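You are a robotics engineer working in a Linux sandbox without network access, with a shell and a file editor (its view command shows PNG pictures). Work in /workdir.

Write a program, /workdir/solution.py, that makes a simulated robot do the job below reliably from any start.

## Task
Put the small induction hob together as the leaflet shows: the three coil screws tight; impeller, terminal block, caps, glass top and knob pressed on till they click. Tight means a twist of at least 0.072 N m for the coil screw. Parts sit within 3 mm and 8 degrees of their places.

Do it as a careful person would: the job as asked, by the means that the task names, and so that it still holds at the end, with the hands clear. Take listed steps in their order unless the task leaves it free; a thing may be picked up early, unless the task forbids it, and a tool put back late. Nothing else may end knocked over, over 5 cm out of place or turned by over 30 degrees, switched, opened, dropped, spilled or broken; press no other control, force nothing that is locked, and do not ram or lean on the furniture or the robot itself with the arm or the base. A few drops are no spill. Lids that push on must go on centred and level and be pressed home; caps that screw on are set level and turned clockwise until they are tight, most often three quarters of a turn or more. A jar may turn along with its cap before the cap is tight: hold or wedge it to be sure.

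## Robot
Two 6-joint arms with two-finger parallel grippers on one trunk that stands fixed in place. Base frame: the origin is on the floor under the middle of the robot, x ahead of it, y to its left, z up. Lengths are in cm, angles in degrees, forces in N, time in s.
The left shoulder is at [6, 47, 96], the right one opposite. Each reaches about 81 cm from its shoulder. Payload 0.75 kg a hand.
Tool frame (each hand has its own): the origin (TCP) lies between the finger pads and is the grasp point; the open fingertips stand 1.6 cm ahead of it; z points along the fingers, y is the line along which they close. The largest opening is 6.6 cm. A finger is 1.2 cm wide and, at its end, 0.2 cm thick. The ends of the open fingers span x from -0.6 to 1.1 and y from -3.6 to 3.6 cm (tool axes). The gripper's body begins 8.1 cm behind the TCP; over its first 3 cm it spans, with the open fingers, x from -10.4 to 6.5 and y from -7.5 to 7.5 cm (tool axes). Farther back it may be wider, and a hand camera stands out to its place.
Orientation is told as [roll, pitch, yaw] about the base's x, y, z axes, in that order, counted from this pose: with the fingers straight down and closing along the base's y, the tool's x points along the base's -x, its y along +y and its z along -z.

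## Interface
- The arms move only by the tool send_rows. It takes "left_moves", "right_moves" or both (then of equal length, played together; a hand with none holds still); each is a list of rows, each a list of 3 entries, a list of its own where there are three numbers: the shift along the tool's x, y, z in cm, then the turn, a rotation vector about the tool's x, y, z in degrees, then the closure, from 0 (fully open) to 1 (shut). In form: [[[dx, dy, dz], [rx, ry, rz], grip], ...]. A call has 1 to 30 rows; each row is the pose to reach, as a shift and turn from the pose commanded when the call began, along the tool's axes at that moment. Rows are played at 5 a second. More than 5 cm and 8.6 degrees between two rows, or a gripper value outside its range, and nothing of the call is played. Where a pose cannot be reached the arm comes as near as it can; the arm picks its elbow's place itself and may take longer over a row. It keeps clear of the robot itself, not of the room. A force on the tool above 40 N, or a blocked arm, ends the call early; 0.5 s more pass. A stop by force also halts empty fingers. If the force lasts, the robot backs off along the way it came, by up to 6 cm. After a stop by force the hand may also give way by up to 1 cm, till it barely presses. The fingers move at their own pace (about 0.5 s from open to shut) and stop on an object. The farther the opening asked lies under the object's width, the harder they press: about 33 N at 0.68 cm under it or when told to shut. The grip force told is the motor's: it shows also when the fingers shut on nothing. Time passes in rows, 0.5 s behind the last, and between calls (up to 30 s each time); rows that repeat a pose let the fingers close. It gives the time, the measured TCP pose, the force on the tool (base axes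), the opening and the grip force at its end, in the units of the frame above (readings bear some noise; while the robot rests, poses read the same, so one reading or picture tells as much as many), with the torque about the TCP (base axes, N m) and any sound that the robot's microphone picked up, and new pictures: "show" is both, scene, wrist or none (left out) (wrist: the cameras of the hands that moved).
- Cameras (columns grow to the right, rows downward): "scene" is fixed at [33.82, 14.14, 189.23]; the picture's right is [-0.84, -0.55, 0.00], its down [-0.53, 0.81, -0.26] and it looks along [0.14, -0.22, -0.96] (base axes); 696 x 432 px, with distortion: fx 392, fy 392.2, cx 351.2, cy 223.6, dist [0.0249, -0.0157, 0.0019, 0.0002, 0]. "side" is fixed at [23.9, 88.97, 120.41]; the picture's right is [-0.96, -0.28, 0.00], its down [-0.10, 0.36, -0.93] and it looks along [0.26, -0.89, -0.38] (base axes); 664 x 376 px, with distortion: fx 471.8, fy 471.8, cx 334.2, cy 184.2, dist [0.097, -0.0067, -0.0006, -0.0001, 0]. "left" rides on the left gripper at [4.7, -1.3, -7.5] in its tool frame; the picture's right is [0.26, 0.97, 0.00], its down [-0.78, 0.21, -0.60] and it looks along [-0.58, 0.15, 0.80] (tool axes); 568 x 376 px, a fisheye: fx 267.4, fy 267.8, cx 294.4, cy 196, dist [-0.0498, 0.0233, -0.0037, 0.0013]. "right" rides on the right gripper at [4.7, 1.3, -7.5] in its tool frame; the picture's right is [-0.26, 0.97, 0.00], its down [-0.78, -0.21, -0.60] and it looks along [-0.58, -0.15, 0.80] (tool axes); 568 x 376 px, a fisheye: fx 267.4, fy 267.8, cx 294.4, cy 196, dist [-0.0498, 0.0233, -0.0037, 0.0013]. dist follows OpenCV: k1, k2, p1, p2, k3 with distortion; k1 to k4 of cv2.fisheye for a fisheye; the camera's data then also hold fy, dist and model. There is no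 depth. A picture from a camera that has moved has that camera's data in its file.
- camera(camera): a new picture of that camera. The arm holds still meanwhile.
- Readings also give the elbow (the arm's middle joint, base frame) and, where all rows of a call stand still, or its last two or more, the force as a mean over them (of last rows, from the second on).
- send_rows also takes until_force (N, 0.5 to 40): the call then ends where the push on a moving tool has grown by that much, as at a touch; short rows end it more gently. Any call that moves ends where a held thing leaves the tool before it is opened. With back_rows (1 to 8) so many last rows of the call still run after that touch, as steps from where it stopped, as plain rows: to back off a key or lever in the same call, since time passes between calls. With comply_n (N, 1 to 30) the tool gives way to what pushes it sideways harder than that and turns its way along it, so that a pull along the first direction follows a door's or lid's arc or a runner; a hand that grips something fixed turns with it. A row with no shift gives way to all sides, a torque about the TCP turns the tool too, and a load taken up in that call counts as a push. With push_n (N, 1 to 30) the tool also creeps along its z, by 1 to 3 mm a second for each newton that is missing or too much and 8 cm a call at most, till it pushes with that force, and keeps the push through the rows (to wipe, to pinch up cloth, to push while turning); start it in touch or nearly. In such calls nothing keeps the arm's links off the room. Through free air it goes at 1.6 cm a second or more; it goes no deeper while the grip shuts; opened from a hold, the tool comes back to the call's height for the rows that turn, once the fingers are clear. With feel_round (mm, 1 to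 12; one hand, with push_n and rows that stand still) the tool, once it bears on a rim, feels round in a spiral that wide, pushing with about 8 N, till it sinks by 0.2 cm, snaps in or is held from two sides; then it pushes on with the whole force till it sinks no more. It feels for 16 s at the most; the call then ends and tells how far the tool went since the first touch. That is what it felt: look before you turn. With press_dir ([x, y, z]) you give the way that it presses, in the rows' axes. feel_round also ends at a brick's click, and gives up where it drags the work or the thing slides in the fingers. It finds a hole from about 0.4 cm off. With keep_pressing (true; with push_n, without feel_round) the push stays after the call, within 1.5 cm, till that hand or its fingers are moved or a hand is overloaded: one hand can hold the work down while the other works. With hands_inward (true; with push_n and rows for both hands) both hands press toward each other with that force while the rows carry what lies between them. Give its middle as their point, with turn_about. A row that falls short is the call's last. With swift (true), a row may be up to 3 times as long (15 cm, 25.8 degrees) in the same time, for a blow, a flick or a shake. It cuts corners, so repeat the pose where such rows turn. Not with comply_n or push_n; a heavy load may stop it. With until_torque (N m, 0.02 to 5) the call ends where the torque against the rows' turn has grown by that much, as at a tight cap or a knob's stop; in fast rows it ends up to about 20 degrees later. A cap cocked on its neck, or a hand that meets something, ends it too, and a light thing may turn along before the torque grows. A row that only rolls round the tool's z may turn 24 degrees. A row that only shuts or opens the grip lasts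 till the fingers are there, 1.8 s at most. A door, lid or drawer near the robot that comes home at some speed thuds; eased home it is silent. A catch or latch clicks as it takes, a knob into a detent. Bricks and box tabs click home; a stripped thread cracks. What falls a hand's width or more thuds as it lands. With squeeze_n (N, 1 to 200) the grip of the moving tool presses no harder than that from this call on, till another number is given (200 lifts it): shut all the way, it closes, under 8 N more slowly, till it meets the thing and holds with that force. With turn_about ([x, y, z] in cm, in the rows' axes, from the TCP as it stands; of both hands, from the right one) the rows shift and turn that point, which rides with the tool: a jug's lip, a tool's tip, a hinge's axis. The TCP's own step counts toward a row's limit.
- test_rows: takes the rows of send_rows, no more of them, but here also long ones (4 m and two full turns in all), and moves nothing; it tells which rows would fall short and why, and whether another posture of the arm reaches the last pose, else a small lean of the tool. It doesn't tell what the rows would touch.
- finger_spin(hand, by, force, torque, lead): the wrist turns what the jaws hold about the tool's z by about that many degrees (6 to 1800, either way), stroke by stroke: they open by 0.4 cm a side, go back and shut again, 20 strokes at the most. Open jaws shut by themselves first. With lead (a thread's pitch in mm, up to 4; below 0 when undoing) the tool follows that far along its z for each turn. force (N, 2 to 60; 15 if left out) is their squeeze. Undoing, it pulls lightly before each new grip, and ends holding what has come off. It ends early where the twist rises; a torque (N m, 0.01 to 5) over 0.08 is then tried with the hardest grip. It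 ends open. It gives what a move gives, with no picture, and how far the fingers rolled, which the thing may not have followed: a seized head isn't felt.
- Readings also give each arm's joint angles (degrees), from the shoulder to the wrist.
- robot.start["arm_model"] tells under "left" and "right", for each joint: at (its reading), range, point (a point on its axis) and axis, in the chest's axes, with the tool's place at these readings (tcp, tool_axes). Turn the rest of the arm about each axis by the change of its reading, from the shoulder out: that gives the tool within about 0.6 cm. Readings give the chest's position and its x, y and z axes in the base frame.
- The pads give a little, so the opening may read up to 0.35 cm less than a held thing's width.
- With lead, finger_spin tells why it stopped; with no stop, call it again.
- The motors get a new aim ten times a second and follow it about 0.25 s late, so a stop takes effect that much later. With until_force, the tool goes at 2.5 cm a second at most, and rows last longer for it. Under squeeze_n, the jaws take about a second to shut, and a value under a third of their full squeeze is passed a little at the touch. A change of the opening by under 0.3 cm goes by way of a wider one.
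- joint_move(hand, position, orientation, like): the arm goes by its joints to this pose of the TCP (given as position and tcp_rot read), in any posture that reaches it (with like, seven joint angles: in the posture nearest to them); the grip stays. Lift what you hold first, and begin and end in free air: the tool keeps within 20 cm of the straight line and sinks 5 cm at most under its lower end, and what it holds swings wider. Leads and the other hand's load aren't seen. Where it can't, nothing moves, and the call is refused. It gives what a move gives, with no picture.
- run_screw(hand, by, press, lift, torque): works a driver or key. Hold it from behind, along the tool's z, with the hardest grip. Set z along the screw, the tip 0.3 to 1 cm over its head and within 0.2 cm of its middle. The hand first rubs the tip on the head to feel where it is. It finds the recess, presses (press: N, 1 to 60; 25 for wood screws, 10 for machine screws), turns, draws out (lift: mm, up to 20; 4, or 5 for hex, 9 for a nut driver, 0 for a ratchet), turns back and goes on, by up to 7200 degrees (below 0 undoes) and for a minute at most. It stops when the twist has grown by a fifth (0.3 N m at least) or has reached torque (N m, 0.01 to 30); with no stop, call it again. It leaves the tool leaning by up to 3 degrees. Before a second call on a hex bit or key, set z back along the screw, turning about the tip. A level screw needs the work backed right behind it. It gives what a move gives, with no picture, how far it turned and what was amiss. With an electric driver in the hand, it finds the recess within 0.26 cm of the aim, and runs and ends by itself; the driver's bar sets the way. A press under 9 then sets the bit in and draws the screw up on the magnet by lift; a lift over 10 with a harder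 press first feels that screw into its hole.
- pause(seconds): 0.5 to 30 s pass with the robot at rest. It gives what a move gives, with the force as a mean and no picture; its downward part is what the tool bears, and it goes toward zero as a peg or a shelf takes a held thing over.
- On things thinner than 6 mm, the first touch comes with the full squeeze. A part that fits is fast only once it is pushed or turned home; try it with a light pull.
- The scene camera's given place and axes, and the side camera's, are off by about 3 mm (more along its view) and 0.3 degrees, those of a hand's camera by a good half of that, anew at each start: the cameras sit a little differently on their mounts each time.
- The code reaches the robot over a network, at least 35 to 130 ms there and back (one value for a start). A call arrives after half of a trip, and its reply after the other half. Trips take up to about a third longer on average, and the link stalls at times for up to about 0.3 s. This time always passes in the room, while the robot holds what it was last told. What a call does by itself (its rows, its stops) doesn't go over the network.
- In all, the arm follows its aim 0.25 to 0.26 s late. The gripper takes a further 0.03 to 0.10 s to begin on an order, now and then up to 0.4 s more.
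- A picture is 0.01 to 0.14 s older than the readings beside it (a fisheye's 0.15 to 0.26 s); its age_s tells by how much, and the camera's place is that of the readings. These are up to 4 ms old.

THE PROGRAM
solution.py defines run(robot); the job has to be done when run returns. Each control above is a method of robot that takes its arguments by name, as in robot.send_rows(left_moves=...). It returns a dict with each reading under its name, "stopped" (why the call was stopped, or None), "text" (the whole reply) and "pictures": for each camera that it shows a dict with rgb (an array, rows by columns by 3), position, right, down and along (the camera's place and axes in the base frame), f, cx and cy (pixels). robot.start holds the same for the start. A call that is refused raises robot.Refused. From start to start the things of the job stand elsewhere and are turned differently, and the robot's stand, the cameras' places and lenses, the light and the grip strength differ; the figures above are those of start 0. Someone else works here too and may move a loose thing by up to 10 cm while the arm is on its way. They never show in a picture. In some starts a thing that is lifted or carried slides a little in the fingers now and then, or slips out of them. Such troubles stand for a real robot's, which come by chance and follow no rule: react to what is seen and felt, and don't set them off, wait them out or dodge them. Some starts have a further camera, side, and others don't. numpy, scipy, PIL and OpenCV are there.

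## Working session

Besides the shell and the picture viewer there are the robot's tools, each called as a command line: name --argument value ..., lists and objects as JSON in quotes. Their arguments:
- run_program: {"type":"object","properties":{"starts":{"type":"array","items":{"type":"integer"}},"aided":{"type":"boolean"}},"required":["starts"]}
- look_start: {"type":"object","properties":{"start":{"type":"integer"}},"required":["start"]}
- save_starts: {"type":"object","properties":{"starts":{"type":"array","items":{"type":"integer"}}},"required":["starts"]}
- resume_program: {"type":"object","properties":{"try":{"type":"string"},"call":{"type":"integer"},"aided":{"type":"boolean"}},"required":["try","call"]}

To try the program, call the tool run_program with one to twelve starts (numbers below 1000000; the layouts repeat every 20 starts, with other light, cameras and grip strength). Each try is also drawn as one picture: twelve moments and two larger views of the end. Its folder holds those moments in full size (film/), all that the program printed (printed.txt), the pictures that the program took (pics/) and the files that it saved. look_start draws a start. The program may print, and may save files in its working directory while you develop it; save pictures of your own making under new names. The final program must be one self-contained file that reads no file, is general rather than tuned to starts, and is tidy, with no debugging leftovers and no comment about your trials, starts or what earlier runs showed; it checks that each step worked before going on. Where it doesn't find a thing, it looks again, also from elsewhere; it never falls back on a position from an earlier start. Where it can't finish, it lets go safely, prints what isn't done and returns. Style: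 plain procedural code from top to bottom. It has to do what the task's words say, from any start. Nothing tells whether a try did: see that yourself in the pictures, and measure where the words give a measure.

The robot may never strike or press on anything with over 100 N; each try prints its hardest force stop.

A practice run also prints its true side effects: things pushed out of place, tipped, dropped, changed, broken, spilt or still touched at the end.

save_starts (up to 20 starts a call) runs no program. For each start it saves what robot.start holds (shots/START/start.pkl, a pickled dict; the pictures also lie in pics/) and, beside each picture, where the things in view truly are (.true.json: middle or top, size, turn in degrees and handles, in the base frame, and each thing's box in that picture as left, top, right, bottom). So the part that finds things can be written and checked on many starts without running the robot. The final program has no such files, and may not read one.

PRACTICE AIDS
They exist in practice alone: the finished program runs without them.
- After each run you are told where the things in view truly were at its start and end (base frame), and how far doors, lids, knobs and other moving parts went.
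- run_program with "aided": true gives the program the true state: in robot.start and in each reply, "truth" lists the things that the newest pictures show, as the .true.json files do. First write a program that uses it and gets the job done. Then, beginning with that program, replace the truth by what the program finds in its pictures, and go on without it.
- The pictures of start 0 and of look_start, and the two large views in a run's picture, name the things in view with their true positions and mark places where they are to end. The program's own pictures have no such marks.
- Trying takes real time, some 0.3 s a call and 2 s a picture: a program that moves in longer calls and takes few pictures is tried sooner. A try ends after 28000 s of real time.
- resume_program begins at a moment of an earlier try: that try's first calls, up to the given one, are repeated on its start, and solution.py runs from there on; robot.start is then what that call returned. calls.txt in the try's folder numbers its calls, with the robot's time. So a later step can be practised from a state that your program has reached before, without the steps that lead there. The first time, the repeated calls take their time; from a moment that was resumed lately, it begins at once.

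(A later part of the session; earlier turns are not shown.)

```bash
cd /workdir && cat src/f_plan.py src/g_slide.py src/h_fit.py
```

```text
# ----------------------------------------------------------------------------
# Planning: how to hold each part, and where the base has to stand for it
# ----------------------------------------------------------------------------

LEANS = np.array([0, 8, 14, 20, 25, 30, 35])
BASE_PLAN = [block(0, 0, 14.5, 12, 0, WALL.top)]

# Gripper's body, hand camera and bracket: least and most x, half width, and nearest z in the tool's frame.
BODY = [(-3.5, 3.5, 7.5, -8.1), (2.5, 6.8, 3.5, -7.0), (-10.4, -3, 2.6, -8.5)]

# take: the tool in the part's frame as it is picked up; put: the same as it is set in.
Way = namedtuple("Way", "arm grip take put cost")


@functools.cache
def hand_cloud(gap):
    corners = finger_sections(gap, np.arange(FINGER[0, 0], FINGER[-1, 0], -0.35))
    points = [corners.reshape(-1, 3), ((corners + corners[:, :, [1, 3, 0, 2]]) / 2).reshape(-1, 3)]
    for x0, x1, half, z in BODY:
        points.append(list(itertools.product(np.linspace(x0, x1, 6), np.arange(-half, half + 0.1, half / round(half)), (z, z - 2.5))))
    return np.vstack(points)


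def clearance(poses, gap, things):
    """Room to spare round the hand at each pose; the farther from the fingertips, the more is asked for."""
    cloud = hand_cloud(gap)
    margins = np.minimum(0.12 * (FINGERTIP[2] - cloud[:, 2]), 0.6)
    points = cloud @ poses[:, :3, :3].swapaxes(1, 2) + poses[:, None, :3, 3]
    room = np.ones(points.shape[:2])
    for thing in things:
        local = carry(inv(thing.pose), points)
        near = (local[..., 2] < max(solid.z1 for solid in thing.shape) + 1.5) & (norm(local[..., :2], axis=-1) < radius_of(thing.shape) + 1.5)
        room[near] = np.minimum(room[near], distance_to(thing.shape, local[near]))
    return (room - margins).min(1)


def radius_of(shape):
    return max(norm(outline(solid)[0], axis=1).max() for solid in shape)


def strain(arm, poses):
    """How awkward it is for an arm to work at each pose: stretched out, or with the wrist rolled far."""
    wrists = wrist_of(arm, poses)
    stretch = norm(wrists, axis=-1)
    roll = abs(wrap(bearing(poses[..., :2, 1].T) - 90 - bearing(wrists.T))).T
    cost = (np.maximum(stretch - 54, 0) / 3) ** 2 + (roll / 150) ** 2
    return np.where((stretch < REACH - 0.3) & (roll < 155), cost, np.inf)


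def distance_in_plan(plan, poses, points):
    points = points[np.unique((points[:, :2] / 0.6).round(), axis=0, return_index=True)[1]]
    local = (points - poses[:, None, :3, 3]) @ poses[:, :3, :3]
    return distance_to([solid._replace(z0=-99, z1=99) for solid in plan], local).min(1)


def room_for(plan, poses, things):
    """How far a shape stays from the things, seen from above, at each of its poses."""
    room = np.full(len(poses), np.inf)
    for thing in things:
        points = np.vstack([outline(solid)[0] for solid in thing.shape if "o" in solid.use])
        points = carry(thing.pose, np.insert(points, 2, 0, axis=1))
        points = points[cdist(points[:, :2], poses[:, :2, 3]).min(1) < radius_of(plan) + 2]
        if len(points):
            room = np.minimum(room, distance_in_plan(plan, poses, points))
    return room


def inside_board(points):
    """How far points lie inside the board's rim."""
    return (BOARD[0][2:4] - abs(carry(inv(bench.board.pose), points)[..., :2])).min(-1)


def stands_firm(poses):
    """Whether the base has all its feet on the board."""
    feet = np.array([(x, y, 0) for x in (12.7, -12.7) for y in (10.3, -10.3)])
    return (inside_board(feet @ poses[:, :3, :3].swapaxes(1, 2) + poses[:, None, :3, 3]) > -0.2).all(1)


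def lying_about():
    """All that is on the board beside the hob."""
    return [thing for thing in bench.things if thing is not bench.base] + bench.rests


def pose_grid(xs, ys, yaws):
    return np.array([shift(x, y) @ turn(z=yaw) for x, y, yaw in itertools.product(xs, ys, yaws)])


def turning_place():
    """Where the base can turn right round, hanging least over the board's rim, once the glass is aside."""
    places = bench.home @ pose_grid(np.arange(-8, 8, 0.25), np.arange(-8, 8, 0.25), [0])
    others = [thing for thing in lying_about() if thing is not bench.glass]
    room = room_for([drum(0, 0, radius_of(BASE_PLAN), 0, 1)], places, others)
    merit = 10 * np.minimum(room, 0.8) + inside_board(places[:, :3, 3]) - 0.1 * norm((places - bench.home)[:, :2, 3], axis=1)
    return places[merit.argmax(), :3, 3]


def grasp(grip, yaw, lean):
    """The tool in a part's frame, with the lowest corner of the fingertips at the grip's height."""
    sine = np.sin(np.radians(lean))
    return hand_at(np.add(grip.tip, (*polar(min(1.2 * sine, 0.3), yaw), 0.53 * sine)), yaw, lean)


def ways_to_fit(part, seat, hob, loose):
    """All the ways to hold a part that are clear both where it lies and at its seat among the hob's parts."""
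    ways = []
    for grip in KINDS[part.name].grips:
        for lean in LEANS[LEANS <= grip.lean]:
            grasps = np.array([grasp(grip, yaw, lean) for yaw in grip.yaws or ALL_ROUND])
            room_here = clearance(part.pose @ grasps, grip.opening, loose)
            room_there = clearance(seat @ grasps, grip.opening, [thing_at(hob, np.eye(4))])
            for arm in arms.values():
                costs = np.where(room_here > 0, strain(arm, part.pose @ grasps), np.inf) + (lean / 18) ** 2
                for i in np.flatnonzero(room_there > 0):
                    k = i if grip.yaws else costs.argmin()
                    if costs[k] < np.inf:
                        ways.append(Way(arm, grip, grasps[k], grasps[i], costs[k]))
    return ways


def costs_of(ways, part, seat, stations, margin):
    """The cost of each way (rows) with the base at each station (columns), where its wall may bar the pick."""
    costs = np.full((len(ways) + 1, len(stations)), np.inf)
    for row, way in zip(costs, ways):
        row[:] = way.cost + strain(way.arm, stations @ seat @ way.put)
        close = (row < np.inf) & (norm((stations - part.pose)[:, :2, 3], axis=1) < 35)
        points = carry(part.pose @ way.take, hand_cloud(way.grip.opening))
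        points = points[points[:, 2] < level() + WALL.top + 0.6]
        row[close] += np.where(distance_in_plan(BASE_PLAN, stations[close], points) < margin, np.inf, 0)
    return costs


def driving_lean(arm, heads):
    """How far the driver has to lean for the arm to reach screw heads at these points."""
    length = HAND + BELLY + 0.5
    wrists = heads + (0, 0, length) - arm.shoulder - arm.errors[6:9]
    return np.degrees(np.maximum(norm(wrists[..., :2], axis=-1) - np.sqrt(57.6 ** 2 - wrists[..., 2] ** 2), 0) / length)


def next_of(name, things):
    """Of the things of a kind, the one that is most in the base's way."""
    return min((thing for thing in things if thing.name == name), key=lambda thing: norm((thing.pose - bench.home)[:3, 3]))


def nearest_arm(thing):
    return min(arms.values(), key=lambda arm: norm(thing.pose[:3, 3] - arm.shoulder))


def plan_stations(steps):
    """The base's pose for each of the steps that makes the whole of them easiest, counting its moves."""
    middle = turning_place()
    offsets = pose_grid(np.arange(-11, 3, 0.5), np.arange(-12, 12, 0.5), range(0, 360, 30))
    stations = shift(*middle) @ turn(z=yaw_of(bench.home)) @ offsets
    stations = np.vstack([[bench.base.pose], stations[stands_firm(stations)]])
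    loose = lying_about()
    hob = bench.base.shape
    free = {id(thing): room_for(BASE_PLAN, stations, [thing]) > 0.45 for thing in loose}
    yaws = np.array([yaw_of(station) for station in stations]).round()
    tables = []
    for name, place, how in steps:
        usable = np.all(list(free.values()), axis=0)
        usable[0] = True
        loose = [thing for thing in loose if id(thing) in free]
        part = next_of(name, loose)
        if how == "drive":
            leans = driving_lean(nearest_arm(part), (stations @ (*place, 1))[:, :3])
            tables.append(np.where(usable, np.where(leans < 8.5, (leans / 4) ** 2, 100), 1e3))
            continue
        costs = np.full(len(stations), 1e3)
        ways = ways_to_fit(part, shift(*place), hob, loose)
        costs[usable] = costs_of(ways, part, shift(*place), stations[usable], 1.2).min(0).clip(0, 100)
        tables.append(costs)
        hob = hob + moved(part.shape, *place)
        del free[id(part)]
    ahead, choices = np.zeros(len(stations)), []
    for costs in tables[::-1]:
        here = costs + ahead
        ahead, choice = here.copy(), np.arange(len(stations))
        for yaw in set(yaws):
            elsewhere = here + 1.5 + abs(wrap(yaws - yaw)) / 30
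            better = (yaws == yaw) & (here > elsewhere.min())
            ahead[better], choice[better] = elsewhere.min(), elsewhere.argmin()
        choices.append(choice)
    return stations[list(itertools.accumulate(choices[::-1], lambda at, choice: choice[at], initial=0))[1:]]


# ----------------------------------------------------------------------------
# Getting about, and sliding the base and the glass over the board
# ----------------------------------------------------------------------------

def aloft(arm, pose):
    """The pose, raised so that the hand and what it holds are clear of everything on the board."""
    lowest = tip_of(pose)[2] if arm.held is None else min(tip_of(pose)[2], (pose @ arm.held)[2, 3] + 1)
    return shift(z=max(level() + 11.5 - lowest, 0)) @ pose


def travel(goals):
    """Take one hand or both up, across and down to their goals; a hand without a goal first gets out of the way."""
    for hand, arm in arms.items():
        if hand not in goals and norm(miss(arm, rest_pose(arm))) > 3:
            go_through({hand: [aloft(arm, aimed(arm)), rest_pose(arm)]}, 4)
    if goals:
        go_through({hand: [aloft(arms[hand], aimed(arms[hand])), aloft(arms[hand], goal), goal] for hand, goal in goals.items()})


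def on_board(pose):
    return shift(*pose[:2, 3], level()) @ turn(z=yaw_of(pose))


def is_near(pose, goal, distance):
    return norm((goal - pose)[:2, 3]) < distance and abs(wrap(yaw_of(goal) - yaw_of(pose))) < 4.3 * distance


def track(poses):
    """Closely spaced poses on the board that lead through the given ones."""
    path = [on_board(poses[0])]
    for start, goal in zip(poses, poses[1:]):
        way, angle = (goal - start)[:2, 3], wrap(yaw_of(goal) - yaw_of(start))
        count = int(round(max(norm(way) / 0.8, abs(angle) / 3)))
        path += [on_board(shift(*way * i / count) @ start @ turn(z=angle * i / count)) for i in range(1, count + 1)]


def wall_holds():
    """Tool poses in the base's frame that pinch the top of its wall."""
    holds = []
    for side in range(4):
        depth, half = (WALL.y, WALL.x) if side % 2 else (WALL.x, WALL.y)
        for along, facing, lean, cant in itertools.product(np.linspace(2.1 - half, half - 2.1, 11), (90, -90), (0, 15, 30), (0, 12, -12)):
            holds.append(turn(z=90 * side) @ shift(depth, along, WALL.top - 0.9) @ turn(y=cant) @ hand_at((0, 0, 0), facing, lean))
    return np.array(holds)


def stroke_costs(arm, holds, path, gap):
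    """For each hold (rows), the worst strain from the path's start up to each of its poses (columns)."""
    costs = strain(arm, path @ holds[:, None]) + (np.array([tilt_of(hold @ DOWN) for hold in holds])[:, None] / 25) ** 2
    usable = np.flatnonzero(costs[:, 0] < np.inf)
    costs[usable[clearance(path[0] @ holds[usable], gap, bench.things + bench.rests) < 0.1]] = np.inf
    return np.maximum.accumulate(costs, axis=1)


def plan_stroke(path):
    """Holds for both hands that take the base farthest along a path, and the number of poses that they cover."""
    holds = wall_holds()
    left, right = (stroke_costs(arm, holds, path, 1.8) for arm in arms.values())
    bodies = (holds @ (-2, 0, -10, 1))[:, :3]
    apart = cdist(tip_of(holds), tip_of(holds))
    spans = np.where((cdist(bodies, bodies) > 22) & (apart > 15), 40 / (apart + 1), np.inf)
    for end in np.flatnonzero(stands_firm(path) | (np.arange(len(path)) == len(path) - 1))[::-1]:
        pairs = left[:, end, None] + right[:, end] + spans
        if end and pairs.min() < np.inf:
            return dict(zip(arms, holds[list(np.unravel_index(pairs.argmin(), pairs.shape))])), end + 1
    raise Setback("no hold on the base")


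def sliding_loads(tips, start, goal, friction):
    """Forces at one or two fingertips that slide a thing on four feet from one pose toward another."""
    feet = polar(16, np.arange(45, 360, 90)).T @ np.eye(2, 3)
    pulls = carry(goal, feet) - carry(start, feet)
    pulls *= friction / 4 / (norm(pulls, axis=1, keepdims=True) + 1e-9)
    moment = np.cross(carry(start, feet) - tips.mean(0), pulls).sum(0) * (0, 0, 1)
    levers = tips - tips.mean(0)
    return pulls.sum(0) / len(tips) + np.cross(moment, levers) / ((levers ** 2).sum() + 1e-9)


def felt_pose(holds):
    """Where the hands have the thing that they hold."""
    poses = [arms[hand].pose @ inv(hold) for hand, hold in holds.items()]
    tips, points = tip_of(np.array([arms[hand].pose for hand in holds])), tip_of(np.array(list(holds.values())))
    yaw = bearing(tips[1] - tips[0]) - bearing(points[1] - points[0]) if len(holds) > 1 else yaw_of(poses[0])
    return shift(*tips.mean(0)) @ turn(z=yaw) @ shift(*-points.mean(0))


def take_hold(thing, holds, opening, width):
    """Look where a large thing stands and grip it; gives the holds as they came out."""
    hands = [arms[hand] for hand in holds]
    for arm in hands:
        arm.grip = closure(opening)
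    travel({hand: shift(z=4) @ thing.pose @ hold for hand, hold in holds.items()})
    confirm(thing, [look(arm) for arm in hands])
    go_through({hand: [shift(z=2.4) @ thing.pose @ hold] for hand, hold in holds.items()})
    for arm in hands:
        learn_lead(arm)
    go_through({hand: [shift(z=z) @ thing.pose @ hold for z in (2.2, 0)] for hand, hold in holds.items()}, 0.8)
    if max(miss(arm, aimed(arm))[2] for arm in hands) > 0.45:
        raise Setback(f"the fingers landed on the {thing.name}")
    set_gap(hands, 0)
    if max(abs(arm.gap - width) for arm in hands) > 0.3 + 0.03 * width:
        raise Setback(f"the fingers missed the {thing.name}")
    return {arm.name: inv(on_board(thing.pose)) @ arm.pose for arm in hands}


def let_go(hands, opening):
    """Stop pushing, open the fingers where they are, and lift them clear."""
    for arm in hands:
        arm.load, arm.held = np.zeros(3), None
    follow({arm.name: [arm.pose] for arm in hands})
    set_gap(hands, opening)
    go_through({arm.name: [shift(z=3.5) @ aimed(arm)] for arm in hands}, 1.2)


def slide(thing, holds, path, friction):
    """Slide a held thing along a path, pulling the harder the more it trails."""
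    hands = [arms[hand] for hand in holds]
    extra = np.zeros((len(hands), 3))
    for poses in np.array_split(path[1:], np.ceil((len(path) - 1) / 3)):
        loads = sliding_loads(tip_of(np.array([arm.pose for arm in hands])), thing.pose, poses[-1], friction) + extra
        for arm, load in zip(hands, loads):
            arm.load = np.r_[load[:2], -2.5 * (thing is bench.base)]
        follow({hand: poses @ hold for hand, hold in holds.items()})
        thing.pose = on_board(felt_pose(holds))
        lags = -np.array([miss(arm, aimed(arm)) for arm in hands])
        note("slide", six_of(thing.pose)[[0, 1, 5]], six_of(poses[-1])[[0, 1, 5]], lags.ravel(), loads[:, :2].ravel())
        if norm(lags, axis=1).max() > 3.5:
            raise Setback(f"the {thing.name} does not slide")
        extra = np.clip(extra + 0.5 * lags, -5, 5)


def base_path(start, goal):
    """Straight to the goal or, to turn, by way of the turning place, with the feet kept on the board where there is room."""
    if abs(wrap(yaw_of(goal) - yaw_of(start))) < 8:
        return track([start, goal])
    middle = turning_place()
    path = track([start, *[shift(*middle) @ turn(z=yaw_of(pose)) for pose in (start, goal)], goal])
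    inward = max((polar(0.25, angle) for angle in range(0, 360, 10)), key=lambda way: inside_board(middle + (*way, 0)))
    room = np.cumprod([room_for(BASE_PLAN, shift(*inward * i) @ path, lying_about()) > 1 for i in range(1, 10)], axis=0).sum(0)
    room[[0, -1]] = 0
    numbers = np.arange(len(path))
    return np.array([shift(*inward * (room + abs(numbers - i)).min()) @ path[i] for i in numbers])


def move_base(station):
    """Bring the base to a station, stroke by stroke."""
    base = bench.base
    for _ in range(12):
        if is_near(base.pose, station, 0.7):
            return
        path = base_path(base.pose, station)
        holds, count = plan_stroke(path)
        slide(base, take_hold(base, holds, 1.8, 0.4), path[:count], 8.5)
        let_go(arms.values(), 1.8)
    raise Setback("the base does not get to its station")


def handle_holds(sides=(1, -1)):
    """Tool poses in the glass's frame that span a handle."""
    return np.array([hand_at((HANDLE_X, side * 13.3 + np.sign(facing) * 0.9 * np.tan(np.radians(lean)), 0.85), facing, lean)
                     for side in sides for facing in (90, -90) for lean in range(0, 40, 5)])


def move_glass(goal, tolerance):
    """Slide the glass to a place on the board by one of its handles."""
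    glass, holds = bench.glass, handle_holds()
    for _ in range(5):
        if is_near(glass.pose, goal, tolerance):
            return
        path = track([glass.pose, goal])
        costs = np.array([stroke_costs(arm, holds, path, 6.3) for arm in arms.values()])
        count = (costs < np.inf).any((0, 1)).sum()
        if count < 2:
            break
        hand, i = np.unravel_index(costs[..., count - 1].argmin(), costs.shape[:2])
        arm = list(arms.values())[hand]
        slide(glass, take_hold(glass, {arm.name: holds[i]}, 6.3, 4.95), path[:count], 2)
        let_go([arm], 6.3)
    raise Setback("the glass does not get to its place")


def put_glass_aside():
    """Slide the glass away from the base, as far as the board bears it well."""
    away = polar(1, bearing((bench.glass.pose - bench.base.pose)[:2, 3]))
    goals = np.array([shift(*away * distance) @ on_board(bench.glass.pose) for distance in np.arange(0, 12, 0.5)])
    others = [thing for thing in lying_about() if thing is not bench.glass]
    fine = (inside_board(goals[:, :3, 3]) > 7) & (room_for(GLASS[:3], goals, others) > 1)
    move_glass(goals[np.cumprod(fine[1:]).sum()], 1.2)


def confirm(thing, views, doubt=0.3):
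    """Correct a thing's pose by close pictures."""
    before = thing.pose
    thing.pose = on_board(thing.pose)
    support = refit(thing, views, (doubt, doubt, 0.06, 0.12, 0.12, 4 * doubt), bench.things)
    note("confirm", thing.name, round(support, 2), six_of(inv(on_board(before)) @ thing.pose))
    if support < 0.35:
        raise Setback(f"the {thing.name} is not where it was")


# ----------------------------------------------------------------------------
# Picking parts up and setting them in
# ----------------------------------------------------------------------------

# Where to try next, beside the place that the pictures give, when a part does not go in.
SEARCH = [(0, 0), (0, 0), *polar(0.17, np.arange(0, 360, 90)).T]


def refit_part(part, views, spread):
    before = part.pose
    support = refit(part, views, np.multiply(spread, (1, 1, 1, 1, 1, bool(KINDS[part.name].period) + 1e-4)), bench.things)
    note("refit", part.name, round(support, 2), six_of(inv(before) @ part.pose))
    return support


def pick_up(part, way):
    """Look closely where a part is, grip it and lift it."""
    arm, grip = way.arm, way.grip
    arm.grip = closure(grip.opening)
    travel({arm.name: shift(z=3.5) @ part.pose @ way.take})
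    if refit_part(part, [look(arm)], FLAT) < 0.4:
        raise Setback(f"the {part.name} is not where it was")
    goal = part.pose @ way.take
    learn_lead(arm)
    go(arm, shift(z=2) @ goal, 1.5)
    home_in(arm, goal, (1.5, 0.9, 0.4, 0))
    note("at grasp", miss(arm, goal), arm.force)
    if miss(arm, goal)[2] > 0.3:
        raise Setback(f"the fingers landed on the {part.name}")
    set_gap([arm], 0)
    note("closed", miss(arm, goal), arm.gap)
    if abs(arm.gap - grip.width) > 0.25:
        raise Setback(f"the fingers missed the {part.name}")
    arm.held = shift(*-(miss(arm, goal) @ goal[:3, :3]) * (1, 0, 1)) @ inv(way.take)
    go(arm, shift(z=3) @ goal, 0.7)


def see_in_hand(arm, part):
    """Correct a held part's pose, as it can shift and swing between the pads; gives the view with the part masked."""
    view, pivot = look(arm), shift(*FINGERTIP - (0, 0, 0.4))

    def arrange(numbers):
        part.pose = view.tool.pose @ pivot @ nudge(numbers) @ inv(pivot) @ arm.held

    arrange(np.zeros(6))
    sightings = [sighting(view, part, bench.things)]
    loose = KINDS[part.name].period > 0
    numbers = adjust(sightings, arrange, (0.15, 0.03, 0.08, 0.3 + loose, 1 + 3 * loose, 0.01 + 2 * loose))
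    note("in hand", round(support_of(sightings), 2), numbers)
    arm.held = inv(view.tool.pose) @ part.pose
    return blank_out([view], [part])[0]


def press(hands, forces):
    """Press down harder and harder till there is a click."""
    clicks = link.clicks
    for force in forces:
        if link.clicks == clicks:
            for arm in hands:
                arm.load = np.array([0, 0, -force])
            follow({arm.name: [shift(z=min(miss(arm, aimed(arm))[2], 0) - 0.04) @ aimed(arm)] * 2 for arm in hands})
            note("press", force, *[tip_of(arm.pose) for arm in hands], *[arm.force for arm in hands], link.clicks - clicks)
    for arm in hands:
        arm.load = np.zeros(3)


def set_in(arm, part, seat, how):
    """Bring a held part over its seat, lower it till it sits, and press it home if it is one that clicks."""
    base, clicks = bench.base, link.clicks
    travel({arm.name: shift(z=4) @ base.pose @ seat @ inv(arm.held)})
    for offset in SEARCH:
        views = [see_in_hand(arm, part)]
        confirm(base, views, 0.15)
        learn_lead(arm)
        go(arm, shift(*offset, 2.1) @ base.pose @ seat @ inv(arm.held), 1.5)
        confirm(base, [*views, see_in_hand(arm, part)], 0.15)
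        mark()
        goal = shift(*offset) @ base.pose @ seat @ inv(arm.held)
        home_in(arm, goal, (1.8, 1.4))
        if lower(arm, goal, 1.0) < 0.42:
            if how == "click" and link.clicks == clicks:
                press([arm], (4, 9, 14, 19))
            note("seated", miss(arm, goal))
            if how == "set" or link.clicks > clicks:
                return
        go(arm, shift(z=3.5) @ goal, 1)
    raise Setback(f"the {part.name} does not go in")


def check_seated(arm, part, seat):
    """Look whether a part that has been let go sits in its place."""
    view = look(arm)
    part.pose = bench.base.pose @ seat
    confirm(bench.base, [view], 0.15)
    part.pose = bench.base.pose @ seat
    support = refit_part(part, [view], (0.1, 0.1, 0.15, 2, 2, 2))
    mark()
    error = six_of(inv(bench.base.pose @ seat) @ part.pose)
    if support < 0.35 or norm(error[:3]) > 0.3 or norm(error[3:]) > 8:
        note(f"DOUBT the {part.name} does not sit right")


def fit_part(name, place, how):
    part, seat = next_of(name, bench.things), shift(*place)
    ways = ways_to_fit(part, seat, bench.base.shape, bench.things + bench.rests)
    costs = [way.cost + strain(way.arm, bench.base.pose @ seat @ way.put) for way in ways]
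    if min(costs, default=np.inf) == np.inf:
        raise Setback(f"there is no way to get the {name} to its seat")
    way = ways[np.argmin(costs)]
    arm = way.arm
    note("----", name, arm.name, round(tilt_of(way.take @ DOWN)), min(costs))
    pick_up(part, way)
    source = part.pose @ way.take
    arm.held = arm.held @ way.take @ inv(way.put)
    try:
        set_in(arm, part, seat, how)
    except Setback:
        if arm.gap > way.grip.width / 2:
            travel({arm.name: shift(z=2) @ source})
            home_in(arm, source, (1.6, 1.2))
            lower(arm, source, 0.8)
        raise
    let_go([arm], way.grip.opening)
    check_seated(arm, part, seat)
    build_in(part, place)


def build_in(part, place):
    """From now on the part counts as a piece of the base."""
    bench.things = [thing for thing in bench.things if thing is not part]
    bench.base.shape = bench.base.shape + moved(part.shape, *place)
```

```bash
cd /workdir && cat src/i_screws.py src/j_glass.py src/k_run.py dev/spy.py dev/x5.py dev/lib.py dev/sum.py dev/show.py
```

```text
# ----------------------------------------------------------------------------
# The screwdriver
# ----------------------------------------------------------------------------

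# The driver in the tool's frame when it is held from behind, and how far it is swung from there when it is picked up.
STRAIGHT = shift(z=BELLY + 0.5) @ turn(y=180) @ turn(z=90)
PICK_SWING = -42

# N m: where a screw begins to bite, and where it is surely tight.
SNUG, TIGHT = 0.06, 0.11


def swung(held, angle):
    """The held driver, swung between the pads about its widest place."""
    pivot = shift(*carry(held, (0, 0, BELLY)))
    return pivot @ turn(y=angle) @ inv(pivot) @ held


def see_driver(arm):
    """Correct the driver's pose in the hand; gives the view with the driver masked."""
    view = look(arm)
    driver = thing_at(moved(UPRIGHT_DRIVER, 0, 0, -BELLY), view.tool.pose @ arm.held @ shift(z=BELLY))
    support = refit(driver, [view], (0.05, 0.15, 0.15, 3, 1, 1))
    arm.held = inv(view.tool.pose) @ driver.pose @ shift(z=-BELLY)
    note("driver", round(support, 2), arm.held[:3, 3], carry(arm.held, (0, 0, BELLY)))
    if support < 0.35:
        raise Setback("the screwdriver has shifted in the hand")
    return blank_out([view], [driver])[0]


def see_lying(arm):
    """Correct the driver's place on the board by a close picture."""
    travel({arm.name: bench.driver.pose @ hand_at((0, 0, 6), -90, -15)})
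    lying = thing_at(UPRIGHT_DRIVER, bench.driver.pose @ LYING)
    support = refit(lying, [look(arm)], (0.5, 0.08, 0.5, 0.7, 4, 0.5))
    note("lying", support, six_of(inv(bench.driver.pose) @ lying.pose @ inv(LYING)))
    if support < 0.45:
        raise Setback("the screwdriver is not where it was")
    bench.driver.pose = shift(z=bench.driver.pose[2, 3] - level()) @ on_board(lying.pose @ inv(LYING))


def beside_board(pose):
    """The place on the table beyond the board's nearer end."""
    local = inv(bench.board.pose) @ pose
    local[1:3, 3] = np.sign(local[1, 3]) * (BOARD[0].hy + 7.5), BOARD[0].z0
    return bench.board.pose @ local


def take_driver(arm):
    """Pick the lying driver up by its handle, aslant."""
    arm.grip = closure(4.8)
    held = swung(STRAIGHT, PICK_SWING)
    see_lying(arm)
    goal = bench.driver.pose @ LYING @ inv(held)
    go_through({arm.name: [shift(z=z) @ goal for z in (4.5, 3)]})
    home_in(arm, goal, (2.4, 1.6, 0.7, 0))
    set_gap([arm], 0)
    if abs(arm.gap - 3.35) > 0.3:
        raise Setback("the fingers missed the screwdriver")
    arm.held = held
    go(arm, shift(z=7) @ goal)


def straighten_driver(arm):
    """Stand the held driver on its tip and swing the hand upright over it."""
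    held, spot = arm.held, bench.driver.pose @ shift(y=-1)
    go(arm, shift(z=2) @ spot @ inv(held))
    lower(arm, spot @ inv(held), 0.6)
    spot = shift(*carry(arm.pose, held[:3, 3])) @ turn(z=yaw_of(spot))
    arm.load = np.array([0, 0, -7])
    follow({arm.name: [spot @ inv(swung(STRAIGHT, angle)) for angle in np.linspace(PICK_SWING, 2, 16)]})
    arm.load, arm.held = np.zeros(3), swung(STRAIGHT, 2)
    go(arm, shift(z=1.5) @ aimed(arm), 0.6)
    see_driver(arm)


def move_driver(arm, place):
    """Carry the lying driver to another place."""
    take_driver(arm)
    goal = place @ LYING @ inv(arm.held)
    go_through({arm.name: [shift(z=z) @ goal for z in (5, 1.5)]})
    lower(arm, goal, 0.6)
    bench.driver.pose = place
    let_go([arm], 4.8)
    see_lying(arm)


def lay_driver_down(arm, place):
    """Set the upright driver's tip down at a place, and lower the handle so that it swings flat."""
    bench.driver.pose = place
    last = bench.driver.pose @ LYING @ inv(swung(STRAIGHT, PICK_SWING)) @ shift(*carry(STRAIGHT - arm.held, (0, 0, BELLY)))
    arc = [bench.driver.pose @ shift(0, *polar(BELLY, rise) - polar(BELLY, 10)) @ inv(bench.driver.pose) @ last for rise in np.linspace(50, 12, 14)]
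    travel({arm.name: shift(z=2) @ arc[0]})
    go(arm, arc[0], 0.5)
    follow({arm.name: arc})
    let_go([arm], 4.8)
    see_lying(arm)


def drive_screw(arm, place):
    """Run a screw down with quick strokes of the wrist till it bites, then with slow ones till it is tight."""
    head = np.add(place, (0, 0, 1.6))

    def pose_at(height, angle):
        point = carry(bench.base.pose, head)
        axis = turn(z=bearing(point - arm.shoulder)) @ turn(y=-driving_lean(arm, point))
        return shift(z=height) @ shift(*point) @ axis @ turn(z=angle) @ DOWN @ shift(*-arm.held[:3, 3])

    travel({arm.name: pose_at(2, 135)})
    snug = False
    for _ in range(20):
        confirm(bench.base, [see_driver(arm)], 0.15)
        go(arm, pose_at(1.1, 135), 1)
        home_in(arm, pose_at(0, 135), (0.8, 0.5))
        depth = lower(arm, pose_at(0, 135), 0.1)
        note("touch", round(head[2] + depth, 2), miss(arm, pose_at(0, 135)), arm.force)
        if head[2] + depth > place[2] + 0.7:
            head[2] += min(depth, 0.1)
        stopped = roll(arm, 135, 4.5, until_torque=TIGHT) if snug else roll(arm, 270, until_torque=SNUG)
        note("rolled", snug, stopped, arm.q[5], arm.force)
        go(arm, shift(z=1.3) @ arm.pose, 0.5)
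        if snug and stopped:
            return
        snug = stopped
        roll(arm, -135 - arm.aim[5])
    raise Setback("a screw does not get tight")


def tighten(place):
    """Take the driver, tighten one screw, and lay the driver down again."""
    arm = nearest_arm(bench.driver)
    take_driver(arm)
    try:
        straighten_driver(arm)
        drive_screw(arm, place)
    finally:
        if arm.gap > 2:
            lay_driver_down(arm, bench.driver_home)


# ----------------------------------------------------------------------------
# The glass top, which takes both hands
# ----------------------------------------------------------------------------

GLASS_SEAT = shift(z=4.2)
KNOB_HOLE = (STRIP_X, SHAFT_Y, 2.55)

# Both hands lean in from outside, for only so do they reach the far handle.
CARRYING = {hand: hand_at((HANDLE_X, side * 12.7, 1.15), -side * 90, 40) for hand, side in (("left", 1), ("right", -1))}


def carrying_strain(poses):
    return sum(strain(arms[hand], poses @ hold) for hand, hold in CARRYING.items())


def plan_closing():
    """Where the base and the glass have to stand for both hands to carry the one onto the other."""
    others = [thing for thing in lying_about() if thing is not bench.glass]
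    stations = on_board(bench.home) @ pose_grid(np.arange(-8, 3, 0.5), np.arange(-10, 3, 0.5), range(-10, 11, 2))
    stations = stations[stands_firm(stations) & (room_for(BASE_PLAN, stations, others) > 0.6)]
    station = stations[(carrying_strain(stations @ GLASS_SEAT) + 0.6 * stations[:, 1, 3]).argmin()]
    base = thing_at([block(0, 0, 15.4, 13, 0, 5.3), drum(*KNOB_HOLE[:2], 1.5, 0, 8)], station)
    places = station @ pose_grid(range(-16, 0), range(26, 36), range(-50, 1, 5))
    places = places[(inside_board(places[:, :3, 3]) > 7) & (room_for(GLASS[:3], places, [base, *others]) > 0.6)]
    places = places[carrying_strain(places) < np.inf]
    for hold in CARRYING.values():
        places = places[clearance(places @ hold, 6.3, [base, *others]) > 0.1]
    if not len(places):
        raise Setback("there is no room to take the glass up")
    return station, places[carrying_strain(places).argmin()]


def bear(holds, pose, step):
    go_through({hand: [pose @ hold] for hand, hold in holds.items()}, step)
    return carry(felt_pose(holds) - pose, KNOB_HOLE)


def steady(holds, pose):
    """Bring the carried glass to a pose and correct till the readings agree at the hole for the knob."""
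    for attempt in range(12):
        error = bear(holds, pose, 0.5)
        note("steady", error, *[miss(arm, aimed(arm)) for arm in arms.values()], *[arm.force for arm in arms.values()])
        if norm(error * (1, 1, 0.4)) < 0.05 * (1 + attempt / 8):
            break
        for arm in arms.values():
            learn_lead(arm)


def fit_glass():
    base, glass, hands = bench.base, bench.glass, list(arms.values())
    station, place = plan_closing()
    move_base(station)
    move_glass(place, 0.7)
    for arm in hands:
        arm.grip = closure(6.3)
    travel({hand: shift(z=4) @ base.pose @ GLASS_SEAT @ hold for hand, hold in CARRYING.items()})
    confirm(base, [look(arm) for arm in hands])
    mark()
    keep("before")
    holds = take_hold(glass, CARRYING, 6.3, 4.95)
    start, seat = on_board(glass.pose), on_board(base.pose) @ GLASS_SEAT
    [look(arm) for arm in hands]
    look()
    for arm in hands:
        arm.load = np.array([0, 0, 3.0])
    bear(holds, shift(z=10) @ start, 1)
    follow({hand: shift(z=10) @ track([start, seat]) @ hold for hand, hold in holds.items()})
    for height in (4, 2.3):
        steady(holds, shift(z=height) @ seat)
        glass.pose = felt_pose(holds)
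        [look(arm) for arm in hands]
        look()
    keep("hover")
    for height in np.arange(2, -0.4, -0.3):
        error = bear(holds, shift(z=height) @ seat, 0.3)
        note("down", round(height, 1), error, *[miss(arm, aimed(arm)) for arm in arms.values()], *[arm.force for arm in arms.values()])
        if error[2] > 0.3:
            break
    glass.pose = felt_pose(holds)
    [look(arm) for arm in hands]
    look()
    if height < 0.4:
        press(hands, (5, 10, 14, 18, 22))
    let_go(hands, 6.3)
    [look(arm) for arm in hands]


# ----------------------------------------------------------------------------
# The whole job
# ----------------------------------------------------------------------------

def do_step(number):
    """Bring the base to where one of the steps inside it can be done, and do that step."""
    name, place, how = STEPS[number]
    if number not in bench.stations:
        bench.stations = dict(enumerate(plan_stations(STEPS[number:]), number))
        note("stations", *[six_of(station)[[0, 1, 5]].round() for station in bench.stations.values()])
    move_base(bench.stations[number])
    if how == "drive":
        tighten(place)
    else:
        fit_part(name, place, how)


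def lay_driver_aside():
    move_driver(nearest_arm(bench.driver), beside_board(bench.driver_home))


def put_driver_back():
    move_driver(nearest_arm(bench.driver), bench.driver_home)


def withdraw():
    """Open the fingers and take both hands clear of everything."""
    for arm in arms.values():
        let_go([arm], arm.gap + 0.9)
    if bench.board:
        travel({})


def take_stock():
    """After a setback: find out anew where everything on the board is."""
    if bench.things:
        locate_surely([thing for thing in bench.things if thing.pose[2, 3] > level() - 0.6], look_over())
        square_up()
        bench.stations = {}


def persevere(task, action, *arguments):
    """Try an action several times; gives whether it came off."""
    for attempt in range(4):
        try:
            if attempt:
                withdraw()
                take_stock()
            action(*arguments)
            return True
        except (Setback, link.robot.Refused) as setback:
            print(f"Could not {task}: {setback}.")
            note("SETBACK", setback)
    return False


def list_tasks():
    return [
        ("find the parts", survey),
        ("slide the glass top aside", put_glass_aside),
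        *[("tighten a screw" if how == "drive" else f"fit the {name}", do_step, number) for number, (name, _, how) in enumerate(STEPS)],
        ("lay the screwdriver aside", lay_driver_aside),
        ("fit the glass top", fit_glass),
        ("fit the knob", fit_part, "knob", (STRIP_X, SHAFT_Y, 6.9), "click"),
        ("put the screwdriver back", put_driver_back),
        ("take the hands clear", withdraw),
    ]


def run(robot):
    connect(robot)
    tasks = list_tasks()
    while tasks and persevere(*tasks[0]):
        tasks.pop(0)
    if tasks:
        persevere(*tasks.pop())
    print("Not done: " + ", ".join(task[0] for task in tasks) + "." if tasks else "The hob is put together.")
import pickle,time
np.set_printoptions(suppress=True,linewidth=200,precision=2)
LOG=[];TAG=['']
def stash(rgb,c):
    f=open('rgb.bin','ab');o=f.tell();b=cv2.imencode('.png',np.asarray(rgb,np.uint8),[cv2.IMWRITE_PNG_COMPRESSION,1])[1].tobytes();f.write(b);f.close();return (os.path.abspath('rgb.bin'),o,len(b))
class Spy:
    def __init__(s,r): s.r=r;s.start=r.start;s.Refused=r.Refused;s.last=r.start;s.note('start',{},r.start)
    def note(s,n,kw,r):
        if 'time' in r: s.last=r
        d={k:v for k,v in {**s.last,**r}.items() if k!='pictures'};d['pictures']={c:{**p,'rgb':stash(p['rgb'],c)} for c,p in (r.get('pictures') or {}).items()};d['tag']=TAG[0];d['call']=n;d['kw']={k:v for k,v in kw.items() if 'moves' not in k}
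        d['aim']={h:a.aim.copy() for h,a in arms.items() if hasattr(a,'aim')};d['cmd']={h:a.command for h,a in arms.items()};LOG.append(d)
        x=' | '.join(l for l in r['text'].split('\n') if not any(l.startswith(k) for k in ('time','left_','right_','chest','left joints allow','right joints allow')))
        if x and n not in('camera','start'): note('>>',x[:300])
        return r
    def __getattr__(s,n): return lambda **kw:s.note(n,kw,getattr(s.r,n)(**kw))
def say(a,t=''): print(len(LOG)-1,t,'t',link.time,'tip',carry(a.pose,FINGERTIP),'miss',miss(a,aimed(a)),'F',a.force,'gap',a.gap,a.grip_force)
import os,traceback,sys,types
_m=sys.modules['kit']=types.ModuleType('kit');_m.Solid=Solid;Solid.__module__='kit'
def keep(name):
    n=len(LOG)-1+BASECALL[0];pickle.dump((n,arms,vars(bench)),open(f'state_{name}.pkl','wb'));note('STATE',name,time.strftime('%H:%M:%S'),'cpu',round(time.process_time()))
BASECALL=[0]
def recall(path):
    _recall(path)
    for a in arms.values(): vars(a).setdefault("held",None)
    for t in bench.things:
        if t is not bench.base: t.shape=KINDS[t.name].shape
def _recall(path):
    n,a,b=pickle.load(open(path,'rb'));arms.update(a);vars(bench).update(b);BASECALL[0]=n
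_look=look;VIEWS=[]
def look(arm=None):
    v=_look(arm);VIEWS.append(dict(i=len(LOG)-1,t=link.time,hand=arm and arm.name,errors={h:a.errors for h,a in arms.items()},mounts={h:a.mount for h,a in arms.items()},board=bench.board and bench.board.pose,things=[(t.name,t.pose) for t in bench.things],solids=bench.base and list(bench.base.shape)));return v
def note(*words): print(round(link.time), f"c{len(LOG)-1+BASECALL[0]} v{len(VIEWS) - 1}", *[' '.join(str(round(w,2) if isinstance(w,float) else w).split()) for w in words], file=open("notes.txt", "a"))
def mark(): VIEWS[-1]['after']=[(t.name,t.pose) for t in bench.things]
def run(robot):
    spy=Spy(robot);link.robot=spy
    try:
        if RESUME: recall(RESUME);take_readings(robot.start)
        else: connect(spy)
        main()
    except Setback as e: print('SETBACK',e);note(traceback.format_exc())
    finally: pickle.dump(LOG,open('log.pkl','wb'));pickle.dump(VIEWS,open('views.pkl','wb'))
RESUME=None;FIRST=0;LAST=23
def main():
    for i,t in enumerate(list_tasks()):
        if FIRST<=i<=LAST:
            t[1](*t[2:]);keep(f't{i+1}')
# loads the program's sources for offline work
import sys,glob,pickle,time
sys.path.insert(0,'/workdir/dev')
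from plot import save,plot
for _f in sorted(glob.glob('/workdir/src/*.py'),key=lambda f:f.replace('b_','b1')): exec(compile(open(_f).read(),_f,'exec'))
np.set_printoptions(suppress=True,linewidth=200,precision=2)
def bgr(v,gain=1.4): return (255*(np.asarray(v.lens['rgb'])[...,::-1]/255)**(1/gain)).astype(np.uint8)
def overlay(v,ss,scale=2,mask=True):
    im=cv2.resize(bgr(v),None,fx=scale,fy=scale,interpolation=cv2.INTER_CUBIC)
    if mask: cv2.drawContours(im,[c*scale for c in cv2.findContours(v.free.astype(np.uint8),cv2.RETR_LIST,1)[0]],-1,(255,255,0),1)
    for s in ss:
        if len(s[2]):
            sup=edge_offsets(*s,1.2)[2]
            for u,k in zip(project(v,carry(s[1].pose,s[2][:,:3])),sup): cv2.circle(im,tuple(((u+.5)*scale-.5).round().astype(int)),1,(0,255,0) if k>.4 else (255,0,255),-1)
    return im[::-1,::-1].copy() if v.arm else im
def load(run):
    L=pickle.load(open(glob.glob(f'/workdir/runs/{run}')[0]+'/log.pkl','rb'))
    connect(SimpleNamespace(start=L[0]));return L
def view_at(L,i):
    d=L[i];take_readings(d);c=list(d['pictures'])[0];p=d['pictures'][c]
    if isinstance(p['rgb'],tuple): p={**p,'rgb':cv2.imdecode(np.fromfile(p['rgb'][0],np.uint8,p['rgb'][2],offset=p['rgb'][1]),1)}
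    return view_of(p,arms.get(c))
TRUE=[('board',BOARD,55.77,-1.5,0),('base',BASE,59,-1.5,0),('glass',GLASS,59.2,27.5,0),('coil',COIL,64.3,-25.5,1),('module',MODULE,49.8,-23.5,1),('strip',STRIP,39.8,-1.5,1),('fan',FAN_FRAME,69.8,-41.5,0),('impeller',IMPELLER,60.3,-41.5,0),('terminal',TERMINAL,46.8,-34,0),('baffle',BAFFLE,46.8,-41.5,0),('holder',HOLDER,52.8,-43.5,0),('sensor',SENSOR,40.8,-32.5,.1),('knob',KNOB,40.8,-39,0)]+[('spring',SPRING,52.8,y,0) for y in(-34.5,-39)]+[('screw',SCREW,40.8,y,0) for y in(-17.5,-21.5,-25.5)]+[('cap',CAP,39.8,y,0) for y in(15,19.4,23.8,28.2)]
def true_things(): return [SimpleNamespace(name=n,shape=s,pose=shift(x,y,75.2+z)) for n,s,x,y,z in TRUE]
def sub(f,a,b):
    f='/workdir/src/'+f if '/' not in f else f
    s=open(f).read();assert a in s,(f,a);open(f,'w').write(s.replace(a,b))
def found(st='18'):
    L=load('016_start'+st);E,T=pickle.load(open(f'/workdir/dev/data/found{st}.pkl','rb'))
    D=shift(59,-1.5,75.2)@inv(T[1][1])
    bench.things=[thing_at(KINDS[n].shape,shift(*(D@p)[:3,3]),n) for n,p in T];bench.glass,bench.base=bench.things[:2];bench.home=bench.base.pose
    bench.board=thing_at(BOARD,shift(55.77,-1.5,75.2));bench.rests=[thing_at(KINDS[t.name].rest,t.pose) for t in bench.things if KINDS[t.name].rest]
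import types
_m=sys.modules['kit']=types.ModuleType('kit');_m.Solid=Solid;Solid.__module__='kit'
def state(run,name):
    load('016_start1');n,a,b=pickle.load(open(folder(run)+f'/state_{name}.pkl','rb'));arms.update(a);vars(bench).update(b);return n
def folder(run): return sorted(glob.glob('/workdir/runs/'+run.replace(':','_start')+'*'))[0]
def between(f,a,b,new):
    f='/workdir/src/'+f;s=open(f).read();i=s.index(a);j=s.index(b,i) if b else len(s);open(f,'w').write(s[:i]+new+s[j:])
# sum.py RUN:start : one line per part
import sys,glob,re
f=sorted(glob.glob('/workdir/runs/'+sys.argv[1].replace(':','_start')))[0]
num=lambda s:[float(x) for x in re.findall(r'-?\d+\.?\d*',s)]
F=lambda v:','.join(f'{x:.2f}'.replace('0.','.') for x in v)
out=''
for l in open(f+'/notes.txt'):
    m=re.match(r'(\d+) c(\d+) v(-?\d+) (.*)',l)
    if not m: continue
    t,c,v,s=m.groups();n=num(s)
    if s.startswith('----'): out+=f'\n{t} v{v} '+' '.join(w[:5] for w in s.split()[1:]);st=0
    elif s.startswith('closed'): out+=' g'+F(n[:3])
    elif s.startswith('in hand'): out+=' h'+F(n[:1])
    elif s.startswith('lowered'): out+=' L'+F(n[1:4])+f' F{n[6]:.0f}'
    elif s.startswith('press') and n[-1]==1: out+=f' P{n[0]:.0f}'
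    elif s.startswith('refit'): out+=' r'+F([n[0],max(map(abs,n[1:4]))])
    elif s.startswith('confirm') and (n[0]<.6 or max(map(abs,n[1:3]))>.25): out+=' C'+F(n[:3])
    elif s.startswith('STATE'): out+=f' [{s.split()[1]} c{c}]'
    elif s.startswith(('DOUBT','SETBACK')): out+=' '+s
print(out)
# show.py RUN cols size zoom idx... : crops round the fingertips with the model's edges; size 0 = whole
exec(open('/workdir/dev/lib.py').read())
def recorded(run):
    global L,VW
    L=pickle.load(open(folder(run)+'/log.pkl','rb'));VW=pickle.load(open(folder(run)+'/views.pkl','rb'));load('016_start1')
def get(k,after=True):
    d=VW[k]
    for h,a in arms.items(): a.errors=d['errors'][h];a.mount=d['mounts'][h]
    v=view_at(L,d['i']);bench.board=thing_at(BOARD,d['board'])
    bench.things=[thing_at(KINDS[t[0]].shape,t[1],t[0]) for t in (d.get('after',d['things']) if after else d['things'])]
    for t in bench.things:
        if t.name=='glass top': bench.glass=t
        if t.name=='base':
            bench.base=t
            if isinstance(d.get('solids'),list): t.shape=d['solids']
    return v
def crop(v,k,size,zoom,marks=True,at=None):
    im=overlay(v,[sighting(v,t,bench.things) for t in bench.things] if marks else [],zoom,False)
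    if size:
        u=project(v,carry(v.tool.pose,(.8,0,3)) if at is None else at);u=(np.array(v.image.shape[1::-1])-1-u)*zoom
        im=cv2.getRectSubPix(im,(int(size*zoom),int(size*zoom*.8)),tuple(u))
    cv2.putText(im,str(k),(5,22),0,.7,(0,255,255),2);return im
if __name__=='__main__' and len(sys.argv)>4 and 'show' in sys.argv[0]:
    recorded(sys.argv[1]);ims=[]
    for a in sys.argv[5:]:
        k=int(a.strip('n'));ims.append(crop(get(k),k,int(sys.argv[3]),int(sys.argv[4]),'n' not in a))
    save(ims,int(sys.argv[2]))
def cal026():
    recorded('026');V=[get(k) for k in range(len(VW))];E,B,P=pickle.load(open('/workdir/dev/data/cal026.pkl','rb'))
    set_errors(np.r_[E['left'],E['right']],V);bench.board.pose=B
    for t,p in zip(bench.things,P): t.pose=p
    for v in V: mask_view(v)
    return V
```

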